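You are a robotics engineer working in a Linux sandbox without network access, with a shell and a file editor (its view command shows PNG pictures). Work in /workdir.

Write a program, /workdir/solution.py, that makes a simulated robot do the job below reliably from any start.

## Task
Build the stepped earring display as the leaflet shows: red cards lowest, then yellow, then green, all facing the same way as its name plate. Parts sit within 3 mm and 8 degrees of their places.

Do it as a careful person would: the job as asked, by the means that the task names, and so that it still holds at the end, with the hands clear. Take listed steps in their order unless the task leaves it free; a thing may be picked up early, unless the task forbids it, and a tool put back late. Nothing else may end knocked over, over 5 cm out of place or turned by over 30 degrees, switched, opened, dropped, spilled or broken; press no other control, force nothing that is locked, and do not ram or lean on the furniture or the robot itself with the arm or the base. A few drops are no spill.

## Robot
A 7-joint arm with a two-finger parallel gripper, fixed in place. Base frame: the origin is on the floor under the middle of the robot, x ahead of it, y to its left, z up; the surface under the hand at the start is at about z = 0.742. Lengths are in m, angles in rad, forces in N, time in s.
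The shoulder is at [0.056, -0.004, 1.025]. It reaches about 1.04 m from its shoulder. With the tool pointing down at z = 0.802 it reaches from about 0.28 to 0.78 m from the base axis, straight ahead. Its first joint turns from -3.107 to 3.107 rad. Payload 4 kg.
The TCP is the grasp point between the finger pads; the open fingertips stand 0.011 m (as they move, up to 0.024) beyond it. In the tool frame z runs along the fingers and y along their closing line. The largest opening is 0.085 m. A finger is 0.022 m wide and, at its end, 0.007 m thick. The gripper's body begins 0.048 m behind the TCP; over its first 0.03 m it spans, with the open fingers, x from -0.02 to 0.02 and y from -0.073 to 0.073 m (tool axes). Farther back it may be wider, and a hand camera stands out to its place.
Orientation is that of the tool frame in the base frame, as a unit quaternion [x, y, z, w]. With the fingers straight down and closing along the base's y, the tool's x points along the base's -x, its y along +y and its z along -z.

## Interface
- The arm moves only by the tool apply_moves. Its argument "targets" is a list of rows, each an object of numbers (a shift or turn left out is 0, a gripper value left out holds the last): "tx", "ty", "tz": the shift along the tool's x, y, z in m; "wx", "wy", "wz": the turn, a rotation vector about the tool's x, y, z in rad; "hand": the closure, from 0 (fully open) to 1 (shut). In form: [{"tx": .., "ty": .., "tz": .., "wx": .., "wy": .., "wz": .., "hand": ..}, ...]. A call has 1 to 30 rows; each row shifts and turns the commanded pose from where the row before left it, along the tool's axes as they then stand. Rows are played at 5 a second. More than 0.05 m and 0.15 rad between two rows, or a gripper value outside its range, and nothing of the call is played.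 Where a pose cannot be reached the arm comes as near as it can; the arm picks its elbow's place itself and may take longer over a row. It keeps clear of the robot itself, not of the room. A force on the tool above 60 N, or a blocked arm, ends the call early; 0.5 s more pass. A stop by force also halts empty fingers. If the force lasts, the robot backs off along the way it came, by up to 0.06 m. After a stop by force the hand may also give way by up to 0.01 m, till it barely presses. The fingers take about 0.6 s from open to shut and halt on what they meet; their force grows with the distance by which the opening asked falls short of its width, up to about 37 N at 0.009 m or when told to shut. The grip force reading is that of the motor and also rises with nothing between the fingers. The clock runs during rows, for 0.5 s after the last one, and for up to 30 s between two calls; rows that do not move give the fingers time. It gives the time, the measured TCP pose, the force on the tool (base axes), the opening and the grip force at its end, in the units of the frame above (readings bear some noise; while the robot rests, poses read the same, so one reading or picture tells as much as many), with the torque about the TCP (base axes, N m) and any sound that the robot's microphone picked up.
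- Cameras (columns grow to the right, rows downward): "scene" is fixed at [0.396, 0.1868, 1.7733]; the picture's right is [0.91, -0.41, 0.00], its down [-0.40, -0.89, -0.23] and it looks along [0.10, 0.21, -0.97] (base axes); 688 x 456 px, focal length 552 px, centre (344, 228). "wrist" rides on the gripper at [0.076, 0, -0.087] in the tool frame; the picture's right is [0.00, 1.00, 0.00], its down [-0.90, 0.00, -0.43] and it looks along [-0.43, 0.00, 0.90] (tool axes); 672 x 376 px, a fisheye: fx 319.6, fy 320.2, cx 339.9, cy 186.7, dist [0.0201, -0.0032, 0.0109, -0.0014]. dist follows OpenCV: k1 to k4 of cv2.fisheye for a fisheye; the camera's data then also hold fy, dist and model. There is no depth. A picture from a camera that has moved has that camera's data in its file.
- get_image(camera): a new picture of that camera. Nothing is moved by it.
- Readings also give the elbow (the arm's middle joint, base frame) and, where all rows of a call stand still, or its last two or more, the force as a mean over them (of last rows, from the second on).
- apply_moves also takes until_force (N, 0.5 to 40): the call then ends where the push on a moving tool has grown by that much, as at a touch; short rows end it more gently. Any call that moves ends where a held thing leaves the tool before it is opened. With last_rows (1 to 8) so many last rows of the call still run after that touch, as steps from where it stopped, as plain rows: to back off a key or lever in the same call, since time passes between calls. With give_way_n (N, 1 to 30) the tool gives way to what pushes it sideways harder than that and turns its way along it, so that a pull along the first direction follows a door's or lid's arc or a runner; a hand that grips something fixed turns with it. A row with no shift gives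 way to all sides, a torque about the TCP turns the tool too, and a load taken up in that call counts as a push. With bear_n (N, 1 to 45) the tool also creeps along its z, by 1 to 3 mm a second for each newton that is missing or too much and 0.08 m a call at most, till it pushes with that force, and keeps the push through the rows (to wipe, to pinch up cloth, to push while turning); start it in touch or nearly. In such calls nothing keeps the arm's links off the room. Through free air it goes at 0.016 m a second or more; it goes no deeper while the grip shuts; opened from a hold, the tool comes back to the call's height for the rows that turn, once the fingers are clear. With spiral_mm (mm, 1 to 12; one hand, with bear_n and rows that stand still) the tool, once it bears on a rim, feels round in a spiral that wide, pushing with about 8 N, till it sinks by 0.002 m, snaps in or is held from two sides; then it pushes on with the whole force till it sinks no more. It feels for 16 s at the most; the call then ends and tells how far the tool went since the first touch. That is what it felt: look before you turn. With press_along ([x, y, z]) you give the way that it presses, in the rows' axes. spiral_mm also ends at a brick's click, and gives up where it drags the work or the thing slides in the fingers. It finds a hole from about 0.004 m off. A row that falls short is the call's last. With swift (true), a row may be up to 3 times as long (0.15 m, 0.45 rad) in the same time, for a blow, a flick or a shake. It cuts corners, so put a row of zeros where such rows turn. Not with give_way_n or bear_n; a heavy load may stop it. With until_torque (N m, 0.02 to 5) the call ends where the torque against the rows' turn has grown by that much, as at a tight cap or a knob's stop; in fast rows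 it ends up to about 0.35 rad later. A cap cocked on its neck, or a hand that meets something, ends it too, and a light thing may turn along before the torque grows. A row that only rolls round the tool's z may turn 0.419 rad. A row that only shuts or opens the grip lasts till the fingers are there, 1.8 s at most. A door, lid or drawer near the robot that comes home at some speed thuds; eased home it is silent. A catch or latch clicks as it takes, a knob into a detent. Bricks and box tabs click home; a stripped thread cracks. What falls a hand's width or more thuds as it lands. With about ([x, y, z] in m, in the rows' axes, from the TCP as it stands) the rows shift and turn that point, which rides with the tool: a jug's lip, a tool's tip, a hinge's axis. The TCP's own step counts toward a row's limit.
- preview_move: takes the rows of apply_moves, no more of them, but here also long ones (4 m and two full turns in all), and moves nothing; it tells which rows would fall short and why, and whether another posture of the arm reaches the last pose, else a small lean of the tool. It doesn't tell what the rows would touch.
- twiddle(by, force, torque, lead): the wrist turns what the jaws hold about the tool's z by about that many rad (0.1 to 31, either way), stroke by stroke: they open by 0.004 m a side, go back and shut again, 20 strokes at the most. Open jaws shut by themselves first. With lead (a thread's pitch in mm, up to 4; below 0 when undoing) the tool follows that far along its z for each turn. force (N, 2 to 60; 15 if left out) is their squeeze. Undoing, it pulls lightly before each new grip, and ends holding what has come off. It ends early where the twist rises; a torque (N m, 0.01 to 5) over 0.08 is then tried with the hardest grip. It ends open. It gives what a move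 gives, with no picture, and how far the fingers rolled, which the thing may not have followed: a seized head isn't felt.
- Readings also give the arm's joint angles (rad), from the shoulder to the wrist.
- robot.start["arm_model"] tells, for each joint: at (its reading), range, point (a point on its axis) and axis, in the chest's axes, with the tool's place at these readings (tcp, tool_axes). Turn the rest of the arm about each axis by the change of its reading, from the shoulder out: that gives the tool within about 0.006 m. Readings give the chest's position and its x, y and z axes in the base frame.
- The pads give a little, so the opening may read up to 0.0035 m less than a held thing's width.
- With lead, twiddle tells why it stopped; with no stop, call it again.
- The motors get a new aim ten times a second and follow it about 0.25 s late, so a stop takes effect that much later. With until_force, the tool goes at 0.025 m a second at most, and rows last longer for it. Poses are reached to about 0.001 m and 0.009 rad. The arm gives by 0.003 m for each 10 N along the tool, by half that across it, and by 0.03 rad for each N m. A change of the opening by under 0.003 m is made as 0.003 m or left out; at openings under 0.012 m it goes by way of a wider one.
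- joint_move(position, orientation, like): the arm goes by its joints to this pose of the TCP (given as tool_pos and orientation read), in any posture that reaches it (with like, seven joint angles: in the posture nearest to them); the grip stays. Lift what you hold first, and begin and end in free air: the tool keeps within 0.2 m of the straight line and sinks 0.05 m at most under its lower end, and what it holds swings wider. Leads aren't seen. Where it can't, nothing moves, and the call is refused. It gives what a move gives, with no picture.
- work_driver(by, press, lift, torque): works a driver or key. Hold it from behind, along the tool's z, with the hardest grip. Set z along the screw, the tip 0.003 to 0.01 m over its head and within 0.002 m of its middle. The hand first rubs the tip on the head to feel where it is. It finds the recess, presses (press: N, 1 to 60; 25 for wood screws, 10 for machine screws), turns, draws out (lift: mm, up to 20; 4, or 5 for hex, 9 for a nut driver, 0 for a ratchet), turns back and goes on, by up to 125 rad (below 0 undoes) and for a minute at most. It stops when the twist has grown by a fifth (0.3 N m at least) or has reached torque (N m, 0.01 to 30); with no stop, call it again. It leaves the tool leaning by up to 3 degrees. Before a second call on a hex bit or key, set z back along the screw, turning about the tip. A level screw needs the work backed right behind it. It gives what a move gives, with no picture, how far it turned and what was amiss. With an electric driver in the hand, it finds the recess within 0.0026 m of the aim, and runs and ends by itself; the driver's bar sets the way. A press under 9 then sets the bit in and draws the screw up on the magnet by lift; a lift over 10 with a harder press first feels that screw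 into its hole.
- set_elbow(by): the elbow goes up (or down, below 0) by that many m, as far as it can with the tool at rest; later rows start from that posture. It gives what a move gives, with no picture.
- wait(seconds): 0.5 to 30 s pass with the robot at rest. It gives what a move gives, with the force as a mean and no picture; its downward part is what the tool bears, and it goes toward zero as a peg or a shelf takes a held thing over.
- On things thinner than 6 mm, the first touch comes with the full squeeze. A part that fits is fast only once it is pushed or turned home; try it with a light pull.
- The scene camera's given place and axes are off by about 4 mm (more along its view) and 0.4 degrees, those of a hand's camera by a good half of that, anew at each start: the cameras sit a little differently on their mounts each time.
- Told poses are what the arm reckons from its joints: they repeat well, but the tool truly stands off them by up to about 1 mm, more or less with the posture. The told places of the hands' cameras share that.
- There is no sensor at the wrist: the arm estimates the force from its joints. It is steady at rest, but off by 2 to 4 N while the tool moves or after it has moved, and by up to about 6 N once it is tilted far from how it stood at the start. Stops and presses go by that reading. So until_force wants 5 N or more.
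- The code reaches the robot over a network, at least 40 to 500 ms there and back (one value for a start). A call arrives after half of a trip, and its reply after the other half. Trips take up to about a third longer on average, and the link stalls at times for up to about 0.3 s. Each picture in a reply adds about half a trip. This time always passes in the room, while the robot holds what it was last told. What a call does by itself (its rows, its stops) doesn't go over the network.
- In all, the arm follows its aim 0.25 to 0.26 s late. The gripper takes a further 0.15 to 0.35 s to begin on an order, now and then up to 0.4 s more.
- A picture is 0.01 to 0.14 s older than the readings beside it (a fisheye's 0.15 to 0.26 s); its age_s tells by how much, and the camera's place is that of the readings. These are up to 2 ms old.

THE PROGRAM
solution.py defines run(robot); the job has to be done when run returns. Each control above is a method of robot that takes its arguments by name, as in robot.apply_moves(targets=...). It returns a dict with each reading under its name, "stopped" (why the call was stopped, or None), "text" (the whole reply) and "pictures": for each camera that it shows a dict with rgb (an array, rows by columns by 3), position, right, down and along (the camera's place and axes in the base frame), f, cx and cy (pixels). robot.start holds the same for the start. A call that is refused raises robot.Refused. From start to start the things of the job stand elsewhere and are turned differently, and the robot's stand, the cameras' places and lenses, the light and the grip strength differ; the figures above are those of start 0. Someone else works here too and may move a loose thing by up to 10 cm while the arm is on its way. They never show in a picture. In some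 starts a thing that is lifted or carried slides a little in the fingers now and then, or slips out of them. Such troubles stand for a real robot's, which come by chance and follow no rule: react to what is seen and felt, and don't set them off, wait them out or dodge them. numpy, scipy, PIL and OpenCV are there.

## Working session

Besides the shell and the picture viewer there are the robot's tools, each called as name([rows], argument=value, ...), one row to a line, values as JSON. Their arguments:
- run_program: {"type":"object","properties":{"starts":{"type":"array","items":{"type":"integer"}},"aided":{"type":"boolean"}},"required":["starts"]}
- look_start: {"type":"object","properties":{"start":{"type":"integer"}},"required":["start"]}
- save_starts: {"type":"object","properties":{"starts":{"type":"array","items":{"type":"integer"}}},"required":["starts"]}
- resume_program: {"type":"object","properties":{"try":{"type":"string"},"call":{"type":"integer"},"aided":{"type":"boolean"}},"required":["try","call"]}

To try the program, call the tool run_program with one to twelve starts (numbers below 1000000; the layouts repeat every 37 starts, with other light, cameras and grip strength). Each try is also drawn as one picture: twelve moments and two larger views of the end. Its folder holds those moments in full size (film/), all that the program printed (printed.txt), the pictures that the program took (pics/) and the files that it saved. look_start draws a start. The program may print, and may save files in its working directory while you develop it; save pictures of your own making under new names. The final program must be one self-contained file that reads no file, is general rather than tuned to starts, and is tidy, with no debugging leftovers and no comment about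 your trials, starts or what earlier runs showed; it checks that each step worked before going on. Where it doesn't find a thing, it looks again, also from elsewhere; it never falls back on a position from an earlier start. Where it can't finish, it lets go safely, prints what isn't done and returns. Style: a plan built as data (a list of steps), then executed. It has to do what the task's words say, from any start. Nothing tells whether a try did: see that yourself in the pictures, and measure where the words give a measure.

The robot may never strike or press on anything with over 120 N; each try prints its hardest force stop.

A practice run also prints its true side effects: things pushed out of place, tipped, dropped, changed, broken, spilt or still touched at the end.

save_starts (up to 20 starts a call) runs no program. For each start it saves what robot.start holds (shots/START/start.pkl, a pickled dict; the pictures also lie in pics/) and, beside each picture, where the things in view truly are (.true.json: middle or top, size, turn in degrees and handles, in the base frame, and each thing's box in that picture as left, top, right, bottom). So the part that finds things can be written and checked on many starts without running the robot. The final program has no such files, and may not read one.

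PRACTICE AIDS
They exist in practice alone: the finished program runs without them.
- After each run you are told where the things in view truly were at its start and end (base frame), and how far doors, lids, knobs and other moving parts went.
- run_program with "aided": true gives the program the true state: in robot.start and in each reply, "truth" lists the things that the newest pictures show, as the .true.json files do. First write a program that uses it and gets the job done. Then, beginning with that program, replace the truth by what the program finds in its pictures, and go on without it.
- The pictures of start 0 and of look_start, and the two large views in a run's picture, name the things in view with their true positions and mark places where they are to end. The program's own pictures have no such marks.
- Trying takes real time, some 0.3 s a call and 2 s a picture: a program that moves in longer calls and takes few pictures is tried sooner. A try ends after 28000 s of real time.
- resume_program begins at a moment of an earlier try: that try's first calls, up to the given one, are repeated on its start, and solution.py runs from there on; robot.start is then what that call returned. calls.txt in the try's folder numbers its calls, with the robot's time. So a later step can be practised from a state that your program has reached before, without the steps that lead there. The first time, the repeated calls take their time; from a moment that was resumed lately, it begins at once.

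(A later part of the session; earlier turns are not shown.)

```bash
cd /workdir && cat src/00_head.py src/10_geometry.py src/20_parts.py src/30_vision.py
```

```text
"""Builds the stepped earring display.

The job is the list PLAN at the end of this file. Every part is found in pictures, measured by
fitting its outline to them, carried to its seat, lowered until it touches and then checked.
Lengths are in metres, angles in radians, and poses are 4 x 4 transforms.
"""

import itertools
from collections import Counter, namedtuple
from functools import cached_property, lru_cache

import cv2
import numpy as np
from scipy import ndimage
from scipy.sparse import csr_matrix
from scipy.sparse.csgraph import dijkstra
from scipy.spatial.transform import Rotation


class Trouble(Exception):
    """A step did not work out; it may be tried again."""


class Dropped(Trouble):
    """The part has left the fingers."""


class FellShort(Trouble):
    """The arm has not reached the pose asked for."""


# ---------------------------------------------------------------- geometry

UP = np.array([0.0, 0.0, 1.0])
AXES = np.eye(3)


def unit(v):
    v = np.asarray(v, float)
    return v / (np.linalg.norm(v, axis=-1, keepdims=True) + 1e-12)


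def pose(p=(0, 0, 0), rotation=AXES):
    """A 4 x 4 transform from a position and a rotation matrix or rotation vector."""
    rotation = np.asarray(rotation, float)
    T = np.eye(4)
    T[:3, :3] = rotation if rotation.ndim == 2 else cv2.Rodrigues(rotation)[0]
    T[:3, 3] = p
    return T


def shift(x=0.0, y=0.0, z=0.0):
    return pose((x, y, z))


def turn(x=0.0, y=0.0, z=0.0):
    return pose(rotation=(x, y, z))


def inverse(T):
    return np.linalg.inv(T)


def apply(T, points):
    return np.asarray(points, float) @ T[:3, :3].T + T[:3, 3]


def moved(T, by=(0, 0, 0), spin=(0, 0, 0)):
    """T shifted, and turned about its own origin, along the axes of the frame it is given in."""
    return pose(T[:3, 3] + by, pose(rotation=spin)[:3, :3] @ T[:3, :3])


def raised(T, height):
    return moved(T, height * UP)


def leant(T, angle, pivot):
    """T leaning about a line along its x at the height pivot."""
    return T @ shift(z=pivot) @ turn(x=angle) @ shift(z=-pivot)


def difference(T, S):
    """The shift and the rotation vector with which moved() takes S to T."""
    return T[:3, 3] - S[:3, 3], Rotation.from_matrix(T[:3, :3] @ S[:3, :3].T).as_rotvec()


def distance(T, S):
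    return float(np.linalg.norm(T[:3, 3] - S[:3, 3]))


def heading(T):
    return float(np.arctan2(T[1, 0], T[0, 0]))


def tilt(T):
    return float(np.arccos(np.clip(T[2, 2], -1, 1)))


def levelled(T):
    return pose(T[:3, 3], (0, 0, heading(T)))


def wrap(angle):
    return (angle + np.pi) % (2 * np.pi) - np.pi


def edge_rows(points, along, inward, dark):
    """Edge samples as rows: point, tangent, inward direction, 1 where the inside is darker."""
    rows = np.empty((len(points), 10))
    rows[:, 0:3], rows[:, 3:6], rows[:, 6:9], rows[:, 9] = points, along, inward, dark
    return rows


def line(a, b, inward, spacing, dark=0):
    count = max(2.0, np.linalg.norm(b - a) / spacing)
    s = np.linspace(0.6 / count, 1 - 0.6 / count, max(4, int(count)))[:, None]
    return edge_rows(a + s * (b - a), unit(b - a), inward, dark)


def circle(centre, radius, spacing, dark=0):
    count = max(12, int(round(2 * np.pi * radius / spacing)))
    angle = np.arange(count) * 2 * np.pi / count
    out = np.column_stack([np.cos(angle), np.sin(angle), np.zeros(count)])
    return edge_rows(centre + radius * out, np.cross(UP, out), -out, dark)


class Box:
    def __init__(self, low, high, spacing=0.004):
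        self.low, self.high, self.spacing = np.array(low, float), np.array(high, float), spacing

    def edges(self, eye):
        rows = []
        ends = (self.low, self.high)
        faces = (eye < self.low, eye > self.high)
        for i, j, k in ((0, 1, 2), (1, 2, 0), (2, 0, 1)):
            for s, t in itertools.product((0, 1), repeat=2):
                if faces[s][j] or faces[t][k]:
                    a = self.low.copy()
                    a[j], a[k] = ends[s][j], ends[t][k]
                    b = a.copy()
                    b[i] = self.high[i]
                    rows.append(line(a, b, (1 - 2 * s) * AXES[j] + (1 - 2 * t) * AXES[k], self.spacing))
        return rows

    def hides(self, eye, points, grow):
        ray = points - eye + 1e-12
        a, b = (self.low - grow - eye) / ray, (self.high + grow - eye) / ray
        enter, leave = np.minimum(a, b).max(1), np.maximum(a, b).min(1)
        return (enter < leave) & (enter < 1) & (leave > 0)

    def gap(self, points):
        """Distance of points from the solid, below zero inside it."""
        d = np.maximum(self.low - points, points - self.high)
        return np.linalg.norm(np.maximum(d, 0), axis=1) + np.minimum(d.max(1), 0)

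    def skin(self, spacing):
        ticks = [np.linspace(a, b, max(2, int(np.ceil((b - a) / spacing)) + 1))
                 for a, b in zip(self.low, self.high)]
        points = np.stack(np.meshgrid(*ticks), -1).reshape(-1, 3)
        return points[self.gap(points) > -1e-9]


class Cylinder:
    """Stands along z on the point foot; its upper rim may be chamfered."""

    def __init__(self, foot, radius, height, chamfer=0.0, spacing=0.0015):
        self.foot, self.radius, self.height = np.array(foot, float), radius, height
        self.chamfer, self.spacing = chamfer, spacing

    def edges(self, eye):
        to_eye = eye - self.foot
        far = max(np.hypot(*to_eye[:2]), 1.001 * self.radius)
        shoulder = (self.height - self.chamfer) * UP
        rows = []
        for centre, radius, open_end in (
                (self.foot, self.radius, to_eye[2] < 0),
                (self.foot + self.height * UP, self.radius - self.chamfer, to_eye[2] > self.height)):
            rim = circle(centre, radius, self.spacing)
            rows.append(rim if open_end else rim[-rim[:, 6:9] @ to_eye > radius])
        for side in (-1, 1):
            angle = np.arctan2(to_eye[1], to_eye[0]) + side * np.arccos(self.radius / far)
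            out = np.array([np.cos(angle), np.sin(angle), 0])
            start = self.foot + self.radius * out
            rows.append(line(start, start + shoulder, -out, self.spacing))
        return rows

    def hides(self, eye, points, grow):
        ray, start = points - eye + 1e-12, eye - self.foot
        a, b = (ray[:, :2] ** 2).sum(1), ray[:, :2] @ start[:2]
        root = np.sqrt(np.maximum(b * b - a * (start[:2] @ start[:2] - (self.radius + grow) ** 2), 0))
        low, high = (-grow - start[2]) / ray[:, 2], (self.height + grow - start[2]) / ray[:, 2]
        enter = np.maximum((-b - root) / a, np.minimum(low, high))
        leave = np.minimum((-b + root) / a, np.maximum(low, high))
        return (enter < leave) & (enter < 1) & (leave > 0)

    def gap(self, points):
        q = points - self.foot
        d = np.column_stack([np.hypot(q[:, 0], q[:, 1]) - self.radius,
                             np.maximum(-q[:, 2], q[:, 2] - self.height)])
        return np.linalg.norm(np.maximum(d, 0), axis=1) + np.minimum(d.max(1), 0)

    def skin(self, spacing):
        heights = np.linspace(0, self.height, int(np.ceil(self.height / spacing)) + 1)
        return np.vstack([circle(self.foot + z * UP, self.radius, spacing)[:, :3] for z in heights])


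# ---------------------------------------------------------------- the parts
# A part's origin is the middle of its underside. Its front, if it has one, looks along -y.

BOARD = 0.016             # thickness of the base and of a rail
PIN = 0.014               # height of the pins on the base and on the posts
PIN_X = 0.105
ROW_PITCH = 0.055
RISE = 0.030              # from one row to the next
RAIL_LENGTH = 0.240
SLOT_PITCH = 0.062
SLOT_DEPTH = 0.011
SLOT_FLOOR = BOARD - SLOT_DEPTH
POST_RADIUS = 0.0108
CARD_HEIGHT = 0.060
BAND = 0.016              # the coloured strip at the top of a card's front
COLOURS = ("red", "yellow", "green")

# marks: (edge samples, normal of the face that bears them); width: what the jaws span;
# depth: how far the part sinks from its first touch until it is home
Shape = namedtuple("Shape", "family solids marks height width depth")


def pin(x, y, z):
    return Cylinder((x, y, z), 0.0038, PIN, chamfer=0.0008)


def base_shape():
    pins = [pin(side * PIN_X, row * ROW_PITCH, BOARD) for side in (-1, 1) for row in (-1, 0, 1)]
    return Shape("base", [Box((-0.125, -0.08, 0), (0.125, 0.08, BOARD))] + pins, [], BOARD, 0.16, 0)


def post_shape(height):
    solids = [Cylinder((0, 0, 0), POST_RADIUS, height), pin(0, 0, height)]
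    return Shape("post", solids, [], height, 0.022, PIN)


def rail_shape():
    below, rows = ([circle(np.array([side * PIN_X, 0, z]), 0.00445, 0.0015, dark=1) for side in (-1, 1)]
                   for z in (0, BOARD))
    for slot, side in itertools.product((-1, 0, 1), (-1, 1)):
        flank = np.array([slot * SLOT_PITCH, side * 0.00175, BOARD])
        end = np.array([slot * SLOT_PITCH + side * 0.0228, 0, BOARD])
        rows.append(line(flank - 0.021 * AXES[0], flank + 0.021 * AXES[0], -side * AXES[1], 0.003, dark=1))
        rows.append(line(end - 0.0007 * AXES[1], end + 0.0007 * AXES[1], -side * AXES[0], 0.0004, dark=1))
    body = Box((-RAIL_LENGTH / 2, -0.013, 0), (RAIL_LENGTH / 2, 0.013, BOARD))
    return Shape("rail", [body], [(np.vstack(rows), UP), (np.vstack(below), -UP)], BOARD, 0.026, PIN)


def card_shape():
    body = Box((-0.022, -0.0012, 0), (0.022, 0.0012, CARD_HEIGHT), spacing=0.0015)
    middle = np.array([0, -0.0012, CARD_HEIGHT - BAND])
    border = line(middle - 0.02 * AXES[0], middle + 0.02 * AXES[0], UP, 0.003, dark=1)
    return Shape("card", [body], [(border, -AXES[1])], CARD_HEIGHT, 0.0024, SLOT_DEPTH)


def table_edge_shape():
    return Shape("edge", [], [(line(-0.12 * AXES[0], 0.12 * AXES[0], AXES[1], 0.004), UP)], 0, 0, 0)


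SHAPES = {"base": base_shape(), "rail": rail_shape(), "table edge": table_edge_shape(),
          "short post": post_shape(RISE), "tall post": post_shape(2 * RISE),
          **{f"{colour} card": card_shape() for colour in COLOURS}}
KIT = {"rail": 3, "short post": 2, "tall post": 2, **{f"{colour} card": 3 for colour in COLOURS}}
SLOT_WALLS = Box((-0.03, -0.013, -0.005), (0.03, 0.013, SLOT_DEPTH))


class Part:
    def __init__(self, kind, at, slotted=False):
        self.kind, self.shape, self.pose = kind, SHAPES[kind], at
        self.slotted = slotted      # a card whose foot is hidden in a slot

    @property
    def middle(self):
        return apply(self.pose, self.shape.height / 2 * UP)

    @property
    def skin(self):
        return apply(self.pose, skin(self.kind))

    @property
    def solids(self):
        return self.shape.solids + [SLOT_WALLS] * self.slotted

    def edges(self, eye):
        """The edge samples that face the eye, in the robot's frame."""
        eye = apply(inverse(self.pose), eye)
        rows = [r for solid in self.shape.solids for r in solid.edges(eye)]
        rows += [r[unit(eye - r[:, :3]) @ normal > 0.12] for r, normal in self.shape.marks]
        rows = np.vstack(rows)
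        rows[:, :9] = (rows[:, :9].reshape(-1, 3) @ self.pose[:3, :3].T).reshape(-1, 9)
        rows[:, :3] += self.pose[:3, 3]
        return rows

    def hides(self, eye, points, grow):
        back = inverse(self.pose)
        eye, points = apply(back, eye), apply(back, points)
        return np.any([solid.hides(eye, points, grow) for solid in self.solids], axis=0)

    def gap(self, points):
        points = apply(inverse(self.pose), points)
        return min(float(solid.gap(points).min()) for solid in self.solids)


@lru_cache(maxsize=None)
def skin(kind):
    """Points on a part's surface, in its own frame."""
    return np.vstack([solid.skin(0.008) for solid in SHAPES[kind].solids])


# ---------------------------------------------------------------- the hand

WIDEST = 0.085


def fingertip(opening):
    """How far the fingertips stand beyond the TCP; the fingers swing on 57.5 mm links."""
    return float(np.sqrt(0.0575 ** 2 - (opening / 2 - 0.0057) ** 2)) - 0.033


def finger_boxes(opening):
    inner, tip = opening / 2, fingertip(opening)
    layers = ((0.011, inner + 0.0075, tip - 0.039, tip),
              (0.008, inner + 0.015, tip - 0.040, tip - 0.007),
              (0.014, inner + 0.022, tip - 0.046, tip - 0.038),
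              (0.018, inner + 0.034, tip - 0.058, tip - 0.044),
              (0.020, min(inner + 0.048, 0.075), tip - 0.074, tip - 0.056),
              (0.020, min(inner + 0.062, 0.075), -0.1, tip - 0.072))
    return [Box(*np.sort([(-x, side * inner, back), (x, side * outer, front)], axis=0))
            for side in (-1, 1) for x, outer, back, front in layers]


@lru_cache(maxsize=None)
def hand_skin(opening):
    """Points on the fingers, the hand's camera and the body up to the wrist, in the tool's frame."""
    bulk = (Cylinder((0, 0, -0.34), 0.045, 0.275), Box((0.05, -0.022, -0.13), (0.1, 0.022, -0.075)))
    return np.vstack([box.skin(0.008) for box in finger_boxes(opening)] + [solid.skin(0.02) for solid in bulk])


# ---------------------------------------------------------------- pictures

def ramp(value, low, high):
    return np.clip((value - low) / (high - low), 0, 1)


def sample(image, pixels, how=cv2.INTER_LINEAR):
    """An image's values at an array of pixel places with two leading axes."""
    return cv2.remap(image, np.ascontiguousarray(pixels, np.float32), None, how, borderMode=cv2.BORDER_REPLICATE)


class View:
    """A picture with its camera. tool, opening and held tell what the hand hides in it."""

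    def __init__(self, picture, mount, tool=None, opening=None, held=None):
        self.rgb = np.asarray(picture["rgb"], np.float32)
        axes = np.column_stack([picture[key] for key in ("right", "down", "along")])
        self.told = pose(picture["position"], Rotation.from_matrix(axes).as_matrix())
        self.pose = self.told @ mount
        self.focal = np.array([picture["f"], picture.get("fy", picture["f"])])
        self.centre = np.array([picture["cx"], picture["cy"]]) - 0.5
        self.fisheye = picture.get("dist")
        self.tool, self.opening, self.held = tool, opening, held

    @property
    def eye(self):
        return self.pose[:3, 3]

    def project(self, points):
        q = (points - self.eye) @ self.pose[:3, :3]
        if self.fisheye is None:
            return q[..., :2] / np.maximum(q[..., 2:], 1e-3) * self.focal + self.centre
        radius = np.hypot(q[..., 0], q[..., 1]) + 1e-12
        angle = np.arctan2(radius, q[..., 2])
        bent = angle * np.polyval([*self.fisheye[::-1], 1], np.minimum(angle, 1.5) ** 2)
        return q[..., :2] * (bent / radius)[..., None] * self.focal + self.centre

    def sees(self, points, others=(), owner=None):
        """Which points lie in the picture and are hidden neither by the hand nor by a part."""
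        pixels = self.project(points)
        seen = ((pixels > 4) & (pixels < np.array(self.rgb.shape[1::-1]) - 5)).all(1)
        if self.fisheye is not None:
            seen &= np.linalg.norm(pixels - self.centre, axis=1) < 335
        if self.tool is not None:
            back = inverse(self.tool)
            near = np.flatnonzero(seen & (pixels[:, 1] > self.centre[1]))
            eye, local = apply(back, self.eye), apply(back, points[near])
            for box in finger_boxes(self.opening):
                seen[near] &= ~box.hides(eye, local, 0.001 if owner is self.held is not None else 0.002)
        for part in [*others, self.held]:
            if part is not None and part is not owner:
                seen &= ~part.hides(self.eye, points, 0.0008)
        if owner is not None:
            seen &= ~owner.hides(self.eye, points, -0.0009)
        return seen

    @cached_property
    def grain(self):
        """The direction of the edges as a doubled angle, with a length that grows with contrast."""
        smooth = cv2.GaussianBlur(self.rgb, (0, 0), 0.8)
        gx, gy = (cv2.Sobel(smooth, cv2.CV_32F, *order, scale=1 / 8) for order in ((1, 0), (0, 1)))
        power = (gx * gx + gy * gy).sum(2) + (2.5 + 0.02 * smooth.mean(2)) ** 2
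        return np.dstack([(gx * gx - gy * gy).sum(2) / power, 2 * (gx * gy).sum(2) / power])

    def paint(self, surface):
        """How much each pixel looks like a kind of surface, from 0 to 1."""
        return self.paints[surface] / np.float32(255)

    @cached_property
    def paints(self):
        smooth = cv2.GaussianBlur(self.rgb, (0, 0), 0.7)
        hue, saturation, value = cv2.split(cv2.cvtColor(smooth, cv2.COLOR_RGB2HSV))
        red, green, blue = cv2.split(smooth + 4)
        kernel = np.ones((15, 15), np.uint8)

        def tint(middle, spread, least):
            away = np.abs((hue - middle + 180) % 360 - 180)
            return ramp(away, spread + 8, spread) * ramp(saturation, least, least + 0.15) * ramp(value, 15, 30)

        wood = ramp(red / green, 1.03, 1.15)
        paints = {"red": tint(3, 17, 0.3), "yellow": tint(48, 12, 0.42), "green": tint(113, 33, 0.15),
                  "wood": wood, "walnut": wood * ramp(green / np.median(green), 1.0, 0.7),
                  "ridge": ramp(blue / cv2.morphologyEx(blue, cv2.MORPH_OPEN, kernel[:11, :11]), 1.05, 1.4),
                  "groove": ramp(green / cv2.morphologyEx(green, cv2.MORPH_CLOSE, kernel), 0.8, 0.5),
                  "glint": ramp(green / cv2.morphologyEx(green, cv2.MORPH_OPEN, kernel), 1.2, 1.8)
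                  * ramp(green / blue, 1.4, 1.9)}
        return {surface: np.uint8(255 * paint + 0.5) for surface, paint in paints.items()}

    def like(self, colour, tolerance, darkest):
        """How near each pixel is to a colour in any shade down to darkest times as bright, from 0 to 1."""
        red, green, blue = cv2.split(np.log((cv2.GaussianBlur(self.rgb, (0, 0), 1.2) + 4) / np.float32(colour + 4)))
        away = np.hypot(red - green, 0.7 * (blue - green))
        return ramp(away, 1.3 * tolerance, 0.7 * tolerance) * ramp(np.exp(green), 0.7 * darkest, 1.3 * darkest)


# ---------------------------------------------------------------- measuring

Outline = namedtuple("Outline", "points pixels normals dark")

# How far a fit may shift a part along, and turn it about, its own x, y and z.
SLIDING = (0.02, 0.02, 0.0003, 1e-4, 1e-4, 0.2)
LEVEL = (0.02, 0.02, 0.002, 1e-4, 1e-4, 0.2)
LEANING = (0.005, 0.005, 0.0003, 0.1, 1e-4, 0.05)
FLOATING = (0.02, 0.02, 0.02, 1e-4, 1e-4, 0.2)
LYING = (0.02, 0.0003, 0.02, 1e-4, 0.2, 1e-4)
ACROSS = (1e-5, 0.01, 1e-5, 1e-5, 1e-5, 0.03)
FREE = (0.01, 0.01, 0.01, 0.1, 0.1, 0.1)
IN_HAND = (0.0002, 0.0001, 0.0001, 0.001, 0.001, 0.001)
IN_SEAT = (0.001, 0.001, 0.0001, 1e-4, 1e-4, 0.005)
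IN_SLOT = (0.0007, 0.0003, 0.0003, 0.03, 0.001, 0.005)


def outline(view, parts, others=()):
    """The edges of some parts as this picture should show them."""
    rows = []
    for part in parts:
        edges = part.edges(view.eye)
        edges = edges[np.abs((unit(edges[:, :3] - view.eye) * edges[:, 3:6]).sum(1)) < 0.98]
        near = [other for other in {*parts, *others} if distance(other.pose, part.pose) < 0.25]
        rows.append(edges[view.sees(edges[:, :3], near, part)])
    rows = np.vstack(rows)
    points = rows[:, :3]
    pixels = view.project(points)
    normals = unit(view.project(points + 1e-4 * rows[:, 3:6]) - pixels)[:, ::-1] * [1, -1]
    inward = view.project(points + 1e-4 * rows[:, 6:9]) - pixels
    normals *= np.where((inward * normals).sum(1) < 0, -1, 1)[:, None]
    return Outline(points, pixels, normals, rows[:, 9])


def support(view, pixels, normals):
    """For rows of pixel places, how far the picture has an edge with that normal at each: -1 to 1."""
    doubled = np.column_stack([normals[:, 0] ** 2 - normals[:, 1] ** 2, 2 * normals.prod(1)])
    return (sample(view.grain, pixels) * doubled).sum(-1)


def agreement(views, parts, others=()):
    """How well the pictures bear out the parts' outline: about 0.1 where they are not there."""
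    votes = [np.zeros(10)]
    for view in views:
        seen = outline(view, parts, others)
        if len(seen.points):
            votes.append(support(view, seen.pixels[None], seen.normals)[0])
    return float(np.concatenate(votes).mean())


def best_offset(view, seen, radius):
    """The shift in pixels at which an outline agrees best with the picture."""
    ticks = np.arange(-radius, radius + 1.0)
    offsets = np.stack(np.meshgrid(ticks, ticks), -1).reshape(-1, 2)
    some = slice(None, None, len(seen.points) // 300 + 1)
    score = support(view, seen.pixels[some] + offsets[:, None], seen.normals[some]).mean(1)
    return offsets[np.argmax(score - 0.04 * (offsets ** 2).sum(1) / radius ** 2)]


def match(view, seen, window, offset):
    """How far along its normal the picture's edge lies from each sample, and how plain it is."""
    steps = np.arange(-window - 2, window + 2.1, 0.5)
    across = seen.pixels[:, None] + offset + steps[:, None] * seen.normals[:, None]
    along = 0.7 * (seen.normals[:, ::-1] * [1, -1])[:, None]
    profile = sum(sample(view.rgb, across + k * along, cv2.INTER_CUBIC) for k in (-1, 0, 1)) / 3
    slope = 2 * ndimage.gaussian_filter1d(profile, 1.3, axis=1, order=1)
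    strength = np.where(seen.dark[:, None] > 0, np.maximum(-slope.sum(2) / 1.7, 0), np.linalg.norm(slope, axis=2))
    before, here, after, steps = strength[:, :-2], strength[:, 1:-1], strength[:, 2:], steps[1:-1]
    merit = ((here >= before) & (here > after) & (np.abs(steps) <= window)) * np.sqrt(here)
    rows, best = np.arange(len(here)), (merit * np.exp(-(steps / window) ** 2)).argmax(1)
    before, here, after = before[rows, best], here[rows, best], after[rows, best]
    fine = np.clip(0.25 * (before - after) / np.minimum(before - 2 * here + after, -1e-6), -0.5, 0.5)
    return steps[best] + fine, ramp(here, 3, 13) * (merit[rows, best] > 0)


def fit(views, groups, freedom, others=(), radius=5, calibrate=False):
    """Moves each rigid group of parts until its outline lies on the edges in the pictures.

    radius is how many pixels the outlines may be off at first. With calibrate, the camera's
    seat on the hand is fitted too and the views are corrected by it.
    """
    everything = [*others, *itertools.chain(*groups)]
    spread = np.concatenate([np.tile(freedom, len(groups)), np.tile([2e-4] * 3 + [3e-4] * 3, len(views)),
                             np.repeat([0.004, 0.008] if calibrate else [1e-7, 1e-7], 3)])
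    total = np.zeros(len(spread))
    starts = [view.pose for view in views]
    for reach, window in ((radius, 3), (radius // 2, 3), (0, 3), (0, 2), (0, 1.5), (0, 1.5)):
        normal, right = np.diag(spread ** -2.0), -total / spread ** 2
        for (v, view), (g, group) in itertools.product(enumerate(views), enumerate(groups)):
            seen = outline(view, group, everything)
            if len(seen.points) < 8:
                continue
            offset = best_offset(view, seen, reach) if reach else np.zeros(2)
            miss, weight = match(view, seen, window, offset)
            weight = weight / (1 + (4 * miss / window) ** 2) / 0.5 ** 2
            slope = np.column_stack([((view.project(seen.points + 1e-5 * axis) - seen.pixels) * seen.normals).sum(1)
                                     for axis in AXES]) / 1e-5
            own, camera = group[0].pose[:3, :3], view.pose[:3, :3]
            twist, swing = (np.cross(seen.points - centre, slope) for centre in (group[0].pose[:3, 3], view.eye))
            jacobian = np.hstack([slope @ own, twist @ own, -slope, -swing, -slope @ camera, -swing @ camera])
            blocks = (g, len(groups) + v, len(groups) + len(views))
            columns = np.concatenate([np.arange(6) + 6 * block for block in blocks])
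            normal[np.ix_(columns, columns)] += jacobian.T @ (jacobian * weight[:, None])
            right[columns] += jacobian.T @ (weight * (miss + seen.normals @ offset))
        change = np.linalg.solve(normal, right)
        total += change
        for group, twist in zip(groups, change.reshape(-1, 2, 3)):
            carry(group, group[0].pose @ pose(*twist))
        mount = pose(*total[-6:].reshape(2, 3))
        for view, start, twist in zip(views, starts, total.reshape(-1, 2, 3)[len(groups):]):
            view.pose = moved(start, *twist) @ mount
    for view, start in zip(views, starts):
        view.pose = start @ mount


def fit_in_slot(views, card, others):
    """Fits a card that is thought to be upright but may lean either way in its slot."""
    def leaning(angle):
        return Part(card.kind, leant(card.pose, angle, SLOT_DEPTH / 2), slotted=True)

    card.pose = max(map(leaning, np.linspace(-0.12, 0.12, 13)), key=lambda part: agreement(views, [part], others)).pose
    fit(views, [[card]], IN_SLOT, others, radius=0)


def fit_standing(views, part, others):
    """Fits a part that stands on the table, or a card in its holder."""
    fit(views, [[part]], SLIDING, others, radius=4)
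    if part.slotted and 0.15 < agreement(views, [part], others) < 0.55:
        fit(views, [[part]], LEANING, others, radius=2)


def carry(group, goal):
    """Puts a group's first part at goal; the others ride along."""
    motion = goal @ inverse(group[0].pose)
    for part in group:
        part.pose = motion @ part.pose
```

```bash
cd /workdir && cat src/40_search.py src/45_fallen.py src/50_arm.py
```

```text
# ---------------------------------------------------------------- searching

CELL = 0.002


def spots(xs, ys):
    return np.array(list(itertools.product(xs, ys)), float)


def ring(radius):
    return circle(np.zeros(3), radius, 0.01)[:, :2]


def probes(family):
    """What a standing part looks like from above: rows of surface, height, places and weight."""
    if family == "base":
        xs, ys = np.linspace(-0.118, 0.118, 12), np.linspace(-0.073, 0.073, 8)
        around = np.vstack([spots(xs, (-0.09, 0.09)), spots((-0.135, 0.135), ys)])
        within = np.vstack([spots(xs, ys[[0, 3, 4, -1]]), spots(xs[[0, -1]], ys)])
        return [("walnut", BOARD, within, 0.6), ("walnut", BOARD, around, -0.6),
                ("glint", BOARD + 0.011, spots((-PIN_X, PIN_X), (-ROW_PITCH, 0, ROW_PITCH)), 0.6),
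                ("glint", BOARD + 0.011, within, -0.6)]
    if family == "rail":
        xs = [-PIN_X, PIN_X, *(k * SLOT_PITCH + d for k in (-1, 0, 1) for d in np.linspace(-0.019, 0.019, 4))]
        return [("groove", BOARD, spots(xs, [0]), 1.2), ("groove", BOARD, spots(xs, (-0.009, 0.009)), -0.7),
                ("groove", BOARD, spots((-0.093, -0.031, 0.031, 0.093), [0]), -0.5),
                ("wood", BOARD, spots(xs, (-0.008, 0.008)), 0.2)]
    if family == "overturned rail":
        xs = np.linspace(-0.115, 0.115, 16)
        around = np.vstack([spots(xs, (-0.024, 0.024)), spots((-0.132, 0.132), (-0.004, 0, 0.004))])
        return [(surface, BOARD, places, sign * weight) for surface, sign in (("wood", 1), ("walnut", -1))
                for places, weight in ((spots(xs, (-0.004, 0.004)), 1), (around, -1))]
    if family == "post":
        return [("yellow", height, ring(radius), weight)
                for height in (0.008, 0.024) for radius, weight in ((0.005, 0.5), (0.024, -0.5))]
    top, xs = SLOT_FLOOR + CARD_HEIGHT, np.linspace(-0.02, 0.02, 9)
    return [("ridge", top, spots(xs, [0]), 1.3), ("ridge", top, spots(xs, (-0.006, 0.006)), -1.0),
            ("ridge", top, spots((-0.028, 0.028), [0]), -0.3)]


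class Chart:
    """Pictures laid over one another on level planes above a square of the table."""

    def __init__(self, views, middle, half):
        self.views, self.corner = views, middle - [half, half, 0]
        ticks = np.arange(0, 2 * half, CELL)
        self.grid = self.corner + np.stack([*np.meshgrid(ticks, ticks), np.zeros((len(ticks),) * 2)], -1)
        self.layers = {}

    def places(self, view, height):
        """Where each cell lies in a picture, and whether it shows there."""
        points = self.grid + height * UP
        coarse = points[::3, ::3]
        seen = view.sees(coarse.reshape(-1, 3)).reshape(coarse.shape[:2])
        return view.project(points), seen.repeat(3, 0).repeat(3, 1)[:len(points), :len(points)]

    def layer(self, surface, height):
        if (surface, height) not in self.layers:
            total, count = 0, 0.3
            for view in self.views:
                pixels, seen = self.places(view, height)
                total, count = total + seen * sample(view.paint(surface), pixels), count + seen
            self.layers[surface, height] = cv2.GaussianBlur((total / count).astype(np.float32), (0, 0), 0.8)
        return self.layers[surface, height]

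    def guesses(self, family, count):
        """The likeliest poses of a standing part of this family, the best first."""
        turns = {"post": 1, "card": 24}.get(family, 90)
        best, best_angle = np.full(self.grid.shape[:2], -np.inf), np.zeros(self.grid.shape[:2])
        rows = probes(family)
        half = int(max(np.linalg.norm(row[2], axis=1).max() for row in rows) / CELL) + 2
        for angle in np.arange(turns) * np.pi / turns:
            kernels = {}
            for surface, height, places, weight in rows:
                kernel = kernels.setdefault((surface, height), np.zeros((2 * half + 1,) * 2, np.float32))
                cells = np.rint(places @ turn(z=angle)[:2, :2].T / CELL).astype(int) + half
                np.add.at(kernel, (cells[:, 1], cells[:, 0]), weight / len(places))
            score = sum(cv2.filter2D(self.layer(*key), -1, kernel, borderType=cv2.BORDER_CONSTANT)
                        for key, kernel in kernels.items())
            best_angle[score > best] = angle
            best = np.maximum(best, score)
        peaks = np.argwhere((best == ndimage.maximum_filter(best, 11)) & (best > 0.1))
        peaks = sorted(map(tuple, peaks), key=lambda cell: -best[cell])[:count]
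        self.debug = [best[cell] for cell in peaks]  # DEBUG
        return [pose(self.grid[cell], (0, 0, best_angle[cell])) for cell in peaks]

    def search(self, family, count, known):
        """The standing parts of a family, other than the known ones, that the pictures bear out."""
        found = []
        for guess in self.guesses(family, count):
            if any(part.shape.family == family and distance(part.pose, guess) < 0.012 for part in known):
                continue
            if family == "card":
                part = Part("red card", raised(guess, SLOT_FLOOR), slotted=True)
                fit_standing(self.views, part, known)
                found.append(max((Part(f"{colour} card", part.pose @ turn(z=angle), slotted=True)
                                  for colour in COLOURS for angle in (0, np.pi)),
                                 key=lambda card: colouring(self.views, card, known)))
            else:
                for kind in (kind for kind in SHAPES if SHAPES[kind].family == family):
                    found.append(Part(kind, guess))
                    fit_standing(self.views, found[-1], known)
        kept = []
        for part in sorted(found, key=lambda part: -agreement(self.views, [part], known)):
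            if is_there(self.views, part, known + kept):
                kept.append(part)
        return kept


def filled(corners, shape):
    """A mask of the convex hull of some places, given as column and row."""
    mask = np.zeros(shape, np.uint8)
    if len(corners):
        cv2.fillConvexPoly(mask, cv2.convexHull(np.rint(corners).astype(np.int32)), 1)
    return mask > 0


class Tabletop:
    """The table's colour and extent, the cards' holder, and the things that are not of this job.

    edge is a pose on the table's near edge before the robot, with its y pointing inland.
    """

    def __init__(self, chart, known, robot):
        self.corner, self.grid = chart.corner, chart.grid
        around = apply(known[0].pose, list(itertools.product(np.linspace(-0.16, 0.16, 40), (-0.095, 0.095), [0])))
        self.colour = np.median(np.vstack([sample(view.rgb, view.project(around)[None])[0, view.sees(around, known)]
                                           for view in chart.views]), axis=0)
        bare = np.zeros(self.grid.shape[:2], bool)
        votes, count, colours = np.zeros(bare.shape), np.zeros(bare.shape, int), []
        for view in chart.views:
            pixels, seen = chart.places(view, 0)
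            alike = ndimage.binary_opening(sample(view.like(self.colour, 0.08, 0.3), pixels) > 0.5, iterations=2)
            bare |= seen & alike
            votes += seen * (alike - 0.5)
            count += seen
            colours.append(np.uint8(sample(view.rgb, pixels)) * seen[..., None])
        middle = len(colours) - 1 - count // 2
        median = np.take_along_axis(np.sort(colours, axis=0), middle[None, ..., None], axis=0)[0]
        self.edge = self.find_edge(np.float32(median), votes > 0, robot)
        inside = (self.grid - self.edge[:3, 3]) @ self.edge[:3, 1] > 0
        labels = ndimage.label(ndimage.binary_opening(inside & (votes > 0), iterations=3))[0]
        self.top = self.footprint(self.grid[labels == np.bincount(labels.ravel(), minlength=2)[1:].argmax() + 1])
        covered = self.top & ~bare
        for part in known:
            if not part.slotted:
                covered &= ~self.footprint(part.skin)
        covered = ndimage.binary_fill_holes(ndimage.binary_opening(covered, np.ones((7, 7))))
        covered = ndimage.binary_propagation(ndimage.binary_erosion(covered, iterations=12), mask=covered)
        cards = self.footprint([part.middle for part in known if part.slotted])
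        self.holder = ndimage.binary_propagation(cards & covered, mask=covered)
        self.things = covered & ~self.holder
        self.fields = [CELL * (ndimage.distance_transform_edt(~mask) - ndimage.distance_transform_edt(mask))
                       for mask in (self.things, self.holder)]

    def find_edge(self, colours, table, robot):
        """The straight line before the robot along all of which the table's colour gives way to another."""
        def step(edge):
            inland, outside = sample(layers, (apply(edge, sides) - self.corner)[..., :2] / CELL)
            change = np.linalg.norm(np.median(inland - outside, axis=0)[1:])
            return (inland - outside)[:, 0].mean() + 3 * min(change, 0.25) * inland[:, 0].mean() ** 3

        layers = cv2.GaussianBlur(np.dstack([table, np.log(colours + 4)]), (0, 0), 1)
        sides = np.array([[(x, y, 0) for x in np.linspace(-0.3, 0.4, 70)] for y in (0.005, -0.005)])
        return max((robot @ turn(z=angle) @ shift(y=ahead)
                    for angle in np.arange(-0.4, 0.4, 0.008) for ahead in np.arange(0.12, 0.6, 0.003)), key=step)

    def footprint(self, points):
        return filled((np.reshape(points, (-1, 3)) - self.corner)[:, :2] / CELL, self.grid.shape[:2])

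    def read(self, field, points):
        cells = (np.asarray(points) - self.corner)[:, 1::-1] / CELL
        return ndimage.map_coordinates(field, cells.T, order=1, mode="nearest")

    def from_things(self, points):
        """How far points lie from the other things, seen from above; below 0 over them."""
        return self.read(self.fields[0], points)

    def from_holder(self, points):
        return self.read(self.fields[1], points)

    def inland(self, points):
        return apply(inverse(self.edge), points)[..., 1]


def share(views, part, others, surface, *axes):
    """How much the points of a grid in a part's frame look like a kind of surface."""
    points = apply(part.pose, list(itertools.product(*axes)))
    votes = [sample(view.paint(surface), view.project(points)[None])[0, view.sees(points, set(others) - {part})]
             for view in views]
    return float(np.concatenate([[0], *votes]).mean())


def band_share(views, card, others):
    heights = CARD_HEIGHT - np.array([0.004, 0.008, 0.013])
    return share(views, card, others, card.kind.split()[0], np.linspace(-0.019, 0.019, 9), [0], heights)


def colouring(views, part, others):
    """How far a part has its own colour in the pictures, up to 1."""
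    if part.shape.family == "post":
        return share(views, part, others, "yellow", [0], [0], np.linspace(0.1, 0.9, 9) * part.shape.height)
    if part.shape.family != "card":
        return share(views, part, others, "wood", np.linspace(-0.09, 0.09, 9), (-0.008, 0.008), [BOARD])
    views = [view for view in views if unit(part.middle - view.eye) @ part.pose[:3, 1] > 0.2]
    body = share(views, part, others, part.kind.split()[0], (-0.018, 0, 0.018), [0], (0.022, 0.029, 0.036))
    return band_share(views, part, others) - body


def is_there(views, part, others):
    """Whether there is room for a part, and both outline and colour speak for it."""
    least = {"base": 0.4, "rail": 0.68, "post": 0.48, "card": 0.42}[part.shape.family]
    return (all(other.gap([part.middle]) > 0.005 and other.gap(part.skin) > -0.0035 for other in others)
            and agreement(views, [part], others) > least and colouring(views, part, others) > 0.4)


def plate_contrast(views, base):
    """How much paler the middle of the base's front is than its ends, beside the name plate."""
    ratios = []
    for view in views:
        if unit(apply(base, (0, -0.08, 0)) - view.eye) @ base[:3, 1] > 0.15:
            xs = np.linspace(-0.122, 0.122, 62)
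            points = apply(base, [(x, -0.08, BOARD / 2) for x in xs])
            seen, green = view.sees(points), sample(view.rgb, view.project(points)[None])[0, :, 1] + 5
            plate, ends = green[seen & (np.abs(xs) < 0.09)], green[seen & (np.abs(xs) > 0.108)]
            if len(plate) > 15 and len(ends) > 2:
                ratios.append(np.percentile(plate, 60) / np.median(ends))
    return float(np.median(ratios)) if ratios else 0.0


# ---------------------------------------------------------------- finding a part that has fallen

VOXEL = 0.004
CARD_STOCK = np.array([1.2, 1.0, 0.96])     # a card's colour as a multiple of the table's
RAIL_ROLLS = [leant(np.eye(4), quarters * np.pi / 2, BOARD / 2) for quarters in range(4)]

Sighting = namedtuple("Sighting", "merit part views")


def paints_of(view, kind, table_colour, others):
    """How much each pixel looks like the body and like the top of a part, leaving out known parts."""
    family = SHAPES[kind].family
    if family == "post":
        paints = np.dstack([view.paint("yellow")] * 2)
    else:
        stock = view.like(table_colour * CARD_STOCK, 0.15, 0.6)
        stock *= 0.4 + 0.6 * ramp(view.rgb[..., 1] / table_colour[1], 0.6, 1.5)
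        paints = np.dstack([stock, np.maximum(stock, view.paint(kind.split()[0]))])
        paints *= 1 - view.like(table_colour, 0.08, 0.3)[..., None]
    paints = cv2.morphologyEx(paints.astype(np.float32), cv2.MORPH_CLOSE, np.ones((5, 5), np.uint8))
    for part in others:
        if part.shape.family == family:
            paints[filled(view.project(part.skin), paints.shape[:2])] = 0.1
    return cv2.GaussianBlur(paints, (0, 0), 1.2)


def cloud(views, paints, cells, top, others):
    """For each cell in space, the mean paints of the pictures that show it against the table."""
    def shows(view, points):
        behind = view.eye + (points - view.eye) * ((view.eye - top.corner)[2] / (view.eye - points)[:, 2:])
        return view.sees(points, others) & (top.read(1.0 * top.top, behind) > 0.5) & (top.from_things(behind) > 0.006)

    votes = np.array([sample(paint, view.project(cells.reshape(len(cells), -1, 3))).reshape(-1, 2)
                      for view, paint in zip(views, paints)])
    likely = np.flatnonzero(votes[..., 1].sum(0) > 1.0)
    seen = np.array([shows(view, cells.reshape(-1, 3)[likely]) for view in views])[..., None]
    field = np.zeros(votes.shape[1:])
    field[likely] = (votes[:, likely] * seen).sum(0) / (seen.sum(0) + 1.5)
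    return field.T.reshape(2, *cells.shape[:3])


def feelers(kind):
    """Rows of points round a part's middle, the paint that is asked for there, and its weight."""
    half = SHAPES[kind].height / 2
    if SHAPES[kind].family == "post":
        body = [(*place, z) for place in ring(0.006)[::3] for z in np.linspace(0.003 - half, half - 0.003, 5)]
        top = [(0, 0, half + z) for z in (0.004, 0.008, 0.011)]
        beside = [(*place, z) for place in ring(0.019)[::2] for z in (0.004 - half, 0, half - 0.004, half + 0.006)]
    else:
        xs = np.linspace(-0.018, 0.018, 4)
        body = list(itertools.product(xs, [0], np.linspace(-0.026, 0.01, 4)))
        top = list(itertools.product(xs, [0], (0.018, 0.026)))
        beside = [*itertools.product((-0.028, 0.028), [0], np.linspace(-0.026, 0.026, 4)),
                  *itertools.product(xs, [0], (-0.036, 0.036)),
                  *itertools.product((-0.018, 0.018), (-0.012, 0.012), (-0.026, 0.01))]
    return [(np.array(body), 0, 0.75), (np.array(top), 1, 0.25), (np.array(beside), 0, -0.7)]


def rough_poses(fields, corner, kind):
    """Poses in which a part fills one of the dense places of a cloud, by a random search."""
    random, rows = np.random.default_rng(0), feelers(kind)
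    dense = ndimage.gaussian_filter(fields[0] ** 2, 2)
    peaks = np.argwhere((dense == ndimage.maximum_filter(dense, 13)) & (dense > 0.005))
    for peak in sorted(peaks, key=lambda cell: -dense[tuple(cell)])[:5]:
        turns = Rotation.from_quat(random.normal(size=(300, 4))).as_matrix()
        middles, best = np.tile(peak * VOXEL, (len(turns), 1)), np.full(len(turns), -np.inf)
        for scale in np.geomspace(1, 0.06, 150):
            new_turns = Rotation.from_rotvec(random.normal(0, 0.35 * scale, middles.shape)).as_matrix() @ turns
            new_middles = middles + random.normal(0, 0.009 * scale, middles.shape)
            score = 0
            for points, paint, weight in rows:
                cells = (new_turns @ points.T + new_middles[..., None]).transpose(1, 0, 2) / VOXEL
                score += weight * ndimage.map_coordinates(fields[paint], cells, order=1).mean(1)
            better = score > best
            turns[better], middles[better], best[better] = new_turns[better], new_middles[better], score[better]
        kept = []
        for i in np.argsort(-best):
            if len(kept) < 6 and all(turns[i, :, 2] @ T[:3, 2] < 0.9 for T in kept):
                kept.append(pose(corner + middles[i], turns[i]) @ shift(z=-SHAPES[kind].height / 2))
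        yield from kept


def rail_poses(views, near):
    """Poses in which a rail may lie, on the table or on other parts, level or sloping."""
    for height in np.arange(0, 0.1, 0.015):
        chart = Chart(views, near + height * UP, 0.25)
        yield from (guess @ turn(y=slope) for guess in chart.guesses("rail", 3) for slope in (0, 0.15, -0.15))
        yield from (leant(guess, np.pi, BOARD / 2) for guess in chart.guesses("overturned rail", 5))


def turned_over(part):
    """A part as it lies, and turned by half a turn about its x, its y and its z."""
    half = shift(z=part.shape.height / 2)
    return [Part(part.kind, part.pose @ half @ pose(rotation=spin) @ inverse(half))
            for spin in (np.zeros(3), *np.pi * AXES)]


def by_band(views, card, last, others):
    """The card turned so that its band is where the pictures show one.

    Where they show none, it has its back to them and is taken to have toppled from the pose last.
    """
    def likelihood(card):
        facing = np.mean([unit(card.middle - view.eye) @ card.pose[:3, 1] for view in views])
        return colouring(views, card, others) - 0.15 * facing + 0.04 * card.pose[:3, 0] @ last[:3, 0]

    return max(turned_over(card), key=likelihood)


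def find_fallen(views, lost, near, top, others):
    """The likeliest pose of a lost part that lies anyhow near a point on the table."""
    def merit(part):
        points = np.vstack([part.skin, part.middle])
        gaps = [points[:, 2].min() - near[2], top.from_things([part.middle])[0] - 0.01]
        close = [other for other in others if distance(other.pose, part.pose) < 0.22]
        gaps += [other.gap(points) for other in close]
        doubled = [np.mean(other.shape.solids[0].gap(apply(inverse(other.pose), points)) < 0.003)
                   for other in close if other.shape.family == "card"]
        upright = 0.04 * part.pose[2, 2] * (part.kind == "rail")
        return agreement(views, [part], others) + upright + 30 * min(0.0, min(gaps) + 0.002) - sum(doubled) ** 2

    if lost.kind == "rail":
        guesses = rail_poses(views, near)
    else:
        cells = near - [0.16, 0.16, VOXEL] + VOXEL * np.stack(np.indices((80, 80, 42)), -1)
        fields = cloud(views, [paints_of(view, lost.kind, top.colour, others) for view in views], cells, top, others)
        guesses = rough_poses(fields, cells[0, 0, 0], lost.kind)
    found = [Part(lost.kind, guess) for guess in (lost.pose, *guesses)]
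    for count in (len(found), 8, 4):
        found = found[:count]
        if lost.shape.family == "card":
            found = [by_band(views, card, lost.pose, others) for card in found]
        if lost.kind == "rail" and count <= 8:
            found = [Part("rail", rail.pose @ roll) for rail in found for roll in RAIL_ROLLS]
        for part in found:
            fit(views, [[part]], FREE, others, radius=4)
        found.sort(key=merit, reverse=True)
    print("  fallen", *["%.2f z%.0f %s|" % (merit(p), 1000 * (p.middle[2] - near[2]), p.pose[2, :3].round(2)) for p in found[:3]])  # DEBUG
    return Sighting(merit(found[0]), found[0], views)


# ---------------------------------------------------------------- the arm

def tool_pose(point, camera_side, lean=(0, 0, 0)):
    """Fingers down with the camera toward the heading camera_side, then turned by lean."""
    return moved(pose(point, (0, 0, camera_side)) @ turn(x=np.pi), spin=lean)


class Arm:
    """Moves the tool to poses given in the robot's frame."""

    def __init__(self, robot):
        self.robot, self.reading = robot, robot.start
        self.aim = self.tool
        model = robot.start["arm_model"]
        joints = np.array(model["point"])
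        self.shoulder = np.array([*joints[0, :2], joints[1, 2]]) + robot.start["chest position"]
        self.upper, self.fore, self.hand = np.linalg.norm(np.diff([*joints[1::2], model["tcp"]], axis=0), axis=1)
        self.span = self.upper + self.fore - 0.004

    @property
    def tool(self):
        return pose(self.reading["tool_pos"], Rotation.from_quat(self.reading["orientation"]).as_matrix())

    @property
    def opening(self):
        return self.reading["opening"]

    def bearing(self, point):
        return float(np.arctan2(point[1] - self.shoulder[1], point[0] - self.shoulder[0]))

    def outward(self, point):
        return unit((point - self.shoulder) * [1, 1, 0])

    def roll(self, T):
        """How far the hand is turned about itself from having its camera on the side away from the robot."""
        return wrap(np.arctan2(T[1, 0] + T[0, 1], T[0, 0] - T[1, 1]) - self.bearing(T[:3, 3]))

    def wrist(self, T):
        """The wrist's centre as seen from the shoulder."""
        return T[:3, 3] - self.hand * T[:3, 2] - self.shoulder

    def posture(self, T):
        """The joint angles for a tool pose with the elbow up, or None where it is out of reach."""
        wrist = self.wrist(T)
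        length = np.linalg.norm(wrist)
        if not 0.26 < length <= self.span:
            return None
        side = unit(np.cross(UP, wrist))
        lift = np.arccos((self.upper ** 2 + length ** 2 - self.fore ** 2) / (2 * self.upper * length))
        upper = np.cos(lift) * unit(wrist) + np.sin(lift) * np.cross(unit(wrist), side)
        fore = unit(wrist - self.upper * upper)
        hinge = unit(np.cross(fore, T[:3, 2]))
        twist = np.arctan2(np.cross(hinge, side) @ fore, hinge @ side)
        rest = self.roll(T) - twist
        return np.array([np.arctan2(wrist[1], wrist[0]), np.arctan2(np.cross(UP, upper) @ side, upper[2]), 0,
                         np.arccos(upper @ fore), twist, np.arccos(fore @ T[:3, 2]),
                         rest + wrap(np.arctan2(hinge @ T[:3, 0], -hinge @ T[:3, 1]) - rest)])

    def strain(self, T):
        """0 for an easy pose, more near the arm's limits, infinite beyond them."""
        q = self.posture(T)
        if q is None or q[1] < 0.2 or abs(q[4]) > 2.2 or not 0.25 < q[5] < 2.0 or abs(q[6]) > 2.8:
            return np.inf
        excess = np.array([0.5 - q[3], abs(q[4]) - 1.7, 0.6 - q[5], q[5] - 1.65, abs(q[6]) - 2.3])
        return np.maximum(excess, 0) @ (4, 2, 4, 10, 2)

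    def within_reach(self, T):
        """The pose, shifted toward or away from the robot where the arm would be stretched or folded."""
        wrist = self.wrist(T)
        elbow = self.upper * np.array([np.sin(0.22), np.cos(0.22)])
        nearest = elbow[0] + np.sqrt(max(self.fore ** 2 - (elbow[1] - wrist[2]) ** 2, 0.03))
        farthest = np.sqrt(max((self.span - 0.0005) ** 2 - wrist[2] ** 2, 0.2))
        radius = np.hypot(*wrist[:2])
        return moved(T, (np.clip(radius, nearest, farthest) - radius) * unit(wrist * [1, 1, 0]))

    def arc(self, start, goal):
        """Poses from start to goal round the robot, rolling the way that the wrist allows."""
        def polar(T):
            bearing = self.bearing(T[:3, 3])
            lean = unit(np.cross(-UP, T[:3, 2])) * np.arccos(np.clip(-T[2, 2], -1, 1))
            radius = np.hypot(*(T[:2, 3] - self.shoulder[:2]))
            return np.array([bearing, radius, T[2, 3], self.roll(T), *apply(turn(z=-bearing), lean)])

        a, b = polar(start), polar(goal)
        count = int(max(distance(start, goal) / 0.03, np.abs(b - a).max() / 0.11)) + 1
        path = []
        for bearing, radius, z, roll, *lean in np.linspace(a, b, count + 1)[1:]:
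            around = pose((*self.shoulder[:2], 0), (0, 0, bearing))
            path.append(around @ tool_pose((radius, 0, z), roll, lean))
        return path

    def call(self, control, **arguments):
        try:
            self.reading = control(**arguments)
        except self.robot.Refused as refusal:
            raise Trouble(f"a move was refused ({refusal})") from refusal

    def play(self, rows, **options):
        """One call of apply_moves. Tells whether it was stopped."""
        self.call(self.robot.apply_moves, targets=rows, **options)
        if self.reading["stopped"]:
            self.aim = self.tool
            if "left the tool" in self.reading["stopped"]:
                raise Dropped("the part has slipped out of the fingers")
        return bool(self.reading["stopped"])

    def follow(self, path, step=0.04, rest=0, opening=None, touch=None):
        """Plays a list of poses. Tells whether it ended at a touch."""
        rows, at = [], self.aim
        for goal in path:
            by, spin = difference(goal, at)
            count = int(max(np.linalg.norm(by) / step, np.linalg.norm(spin) / 0.145)) + 1
            for _ in range(count):
                values = np.concatenate([by @ at[:3, :3], spin @ at[:3, :3]]) / count
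                rows.append(dict(zip(("tx", "ty", "tz", "wx", "wy", "wz"), map(float, values))))
                at = moved(at, by / count, spin / count)
        rows += [{"tx": 0.0} for _ in range(rest)]
        if opening is not None:
            rows[0]["hand"] = float(np.clip(1 - opening / WIDEST, 0, 1))
        options = {} if touch is None else {"until_force": touch}
        for first in range(0, len(rows), 30):
            if self.play(rows[first:first + 30], **options):
                if touch is None:
                    raise Trouble(f"the arm was stopped ({self.reading['stopped']})")
                return True
        miss, twist = difference(self.tool, at)
        if np.linalg.norm(miss) > 0.012 or np.linalg.norm(twist) > 0.05:
            self.aim = self.tool
            raise FellShort("the arm fell short of its goal")
        self.aim = moved(at, miss / 2, twist * (np.linalg.norm(twist) > 0.012))
        return False

    def go(self, goal, **how):
        return self.follow([goal], **how)

    def swing(self, goal):
        self.follow([self.within_reach(T) for T in self.arc(self.aim, goal)], rest=2)

    def shift_by(self, by, **how):
        return self.go(moved(self.aim, by), **how)

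    def set_opening(self, opening):
        self.follow([], rest=3, opening=opening)

    def feel_in(self, direction):
        """Bears on a rim and feels round in a spiral until the held part sinks in."""
        self.play([{"tx": 0.0}] * 3, bear_n=8, spiral_mm=4, press_along=(direction @ self.tool[:3, :3]).tolist())
        print("  SPIRAL", self.reading["stopped"], self.reading.get("the tool went since the first touch"))  # DEBUG
        self.aim = self.tool

    def unfold(self, goal):
        """Goes to a pose in free air by the joints, ending with the elbow up."""
        self.call(self.robot.joint_move, position=goal[:3, 3].tolist(), like=self.posture(goal).tolist(),
                  orientation=Rotation.from_matrix(goal[:3, :3]).as_quat().tolist())
        self.aim = self.tool
```

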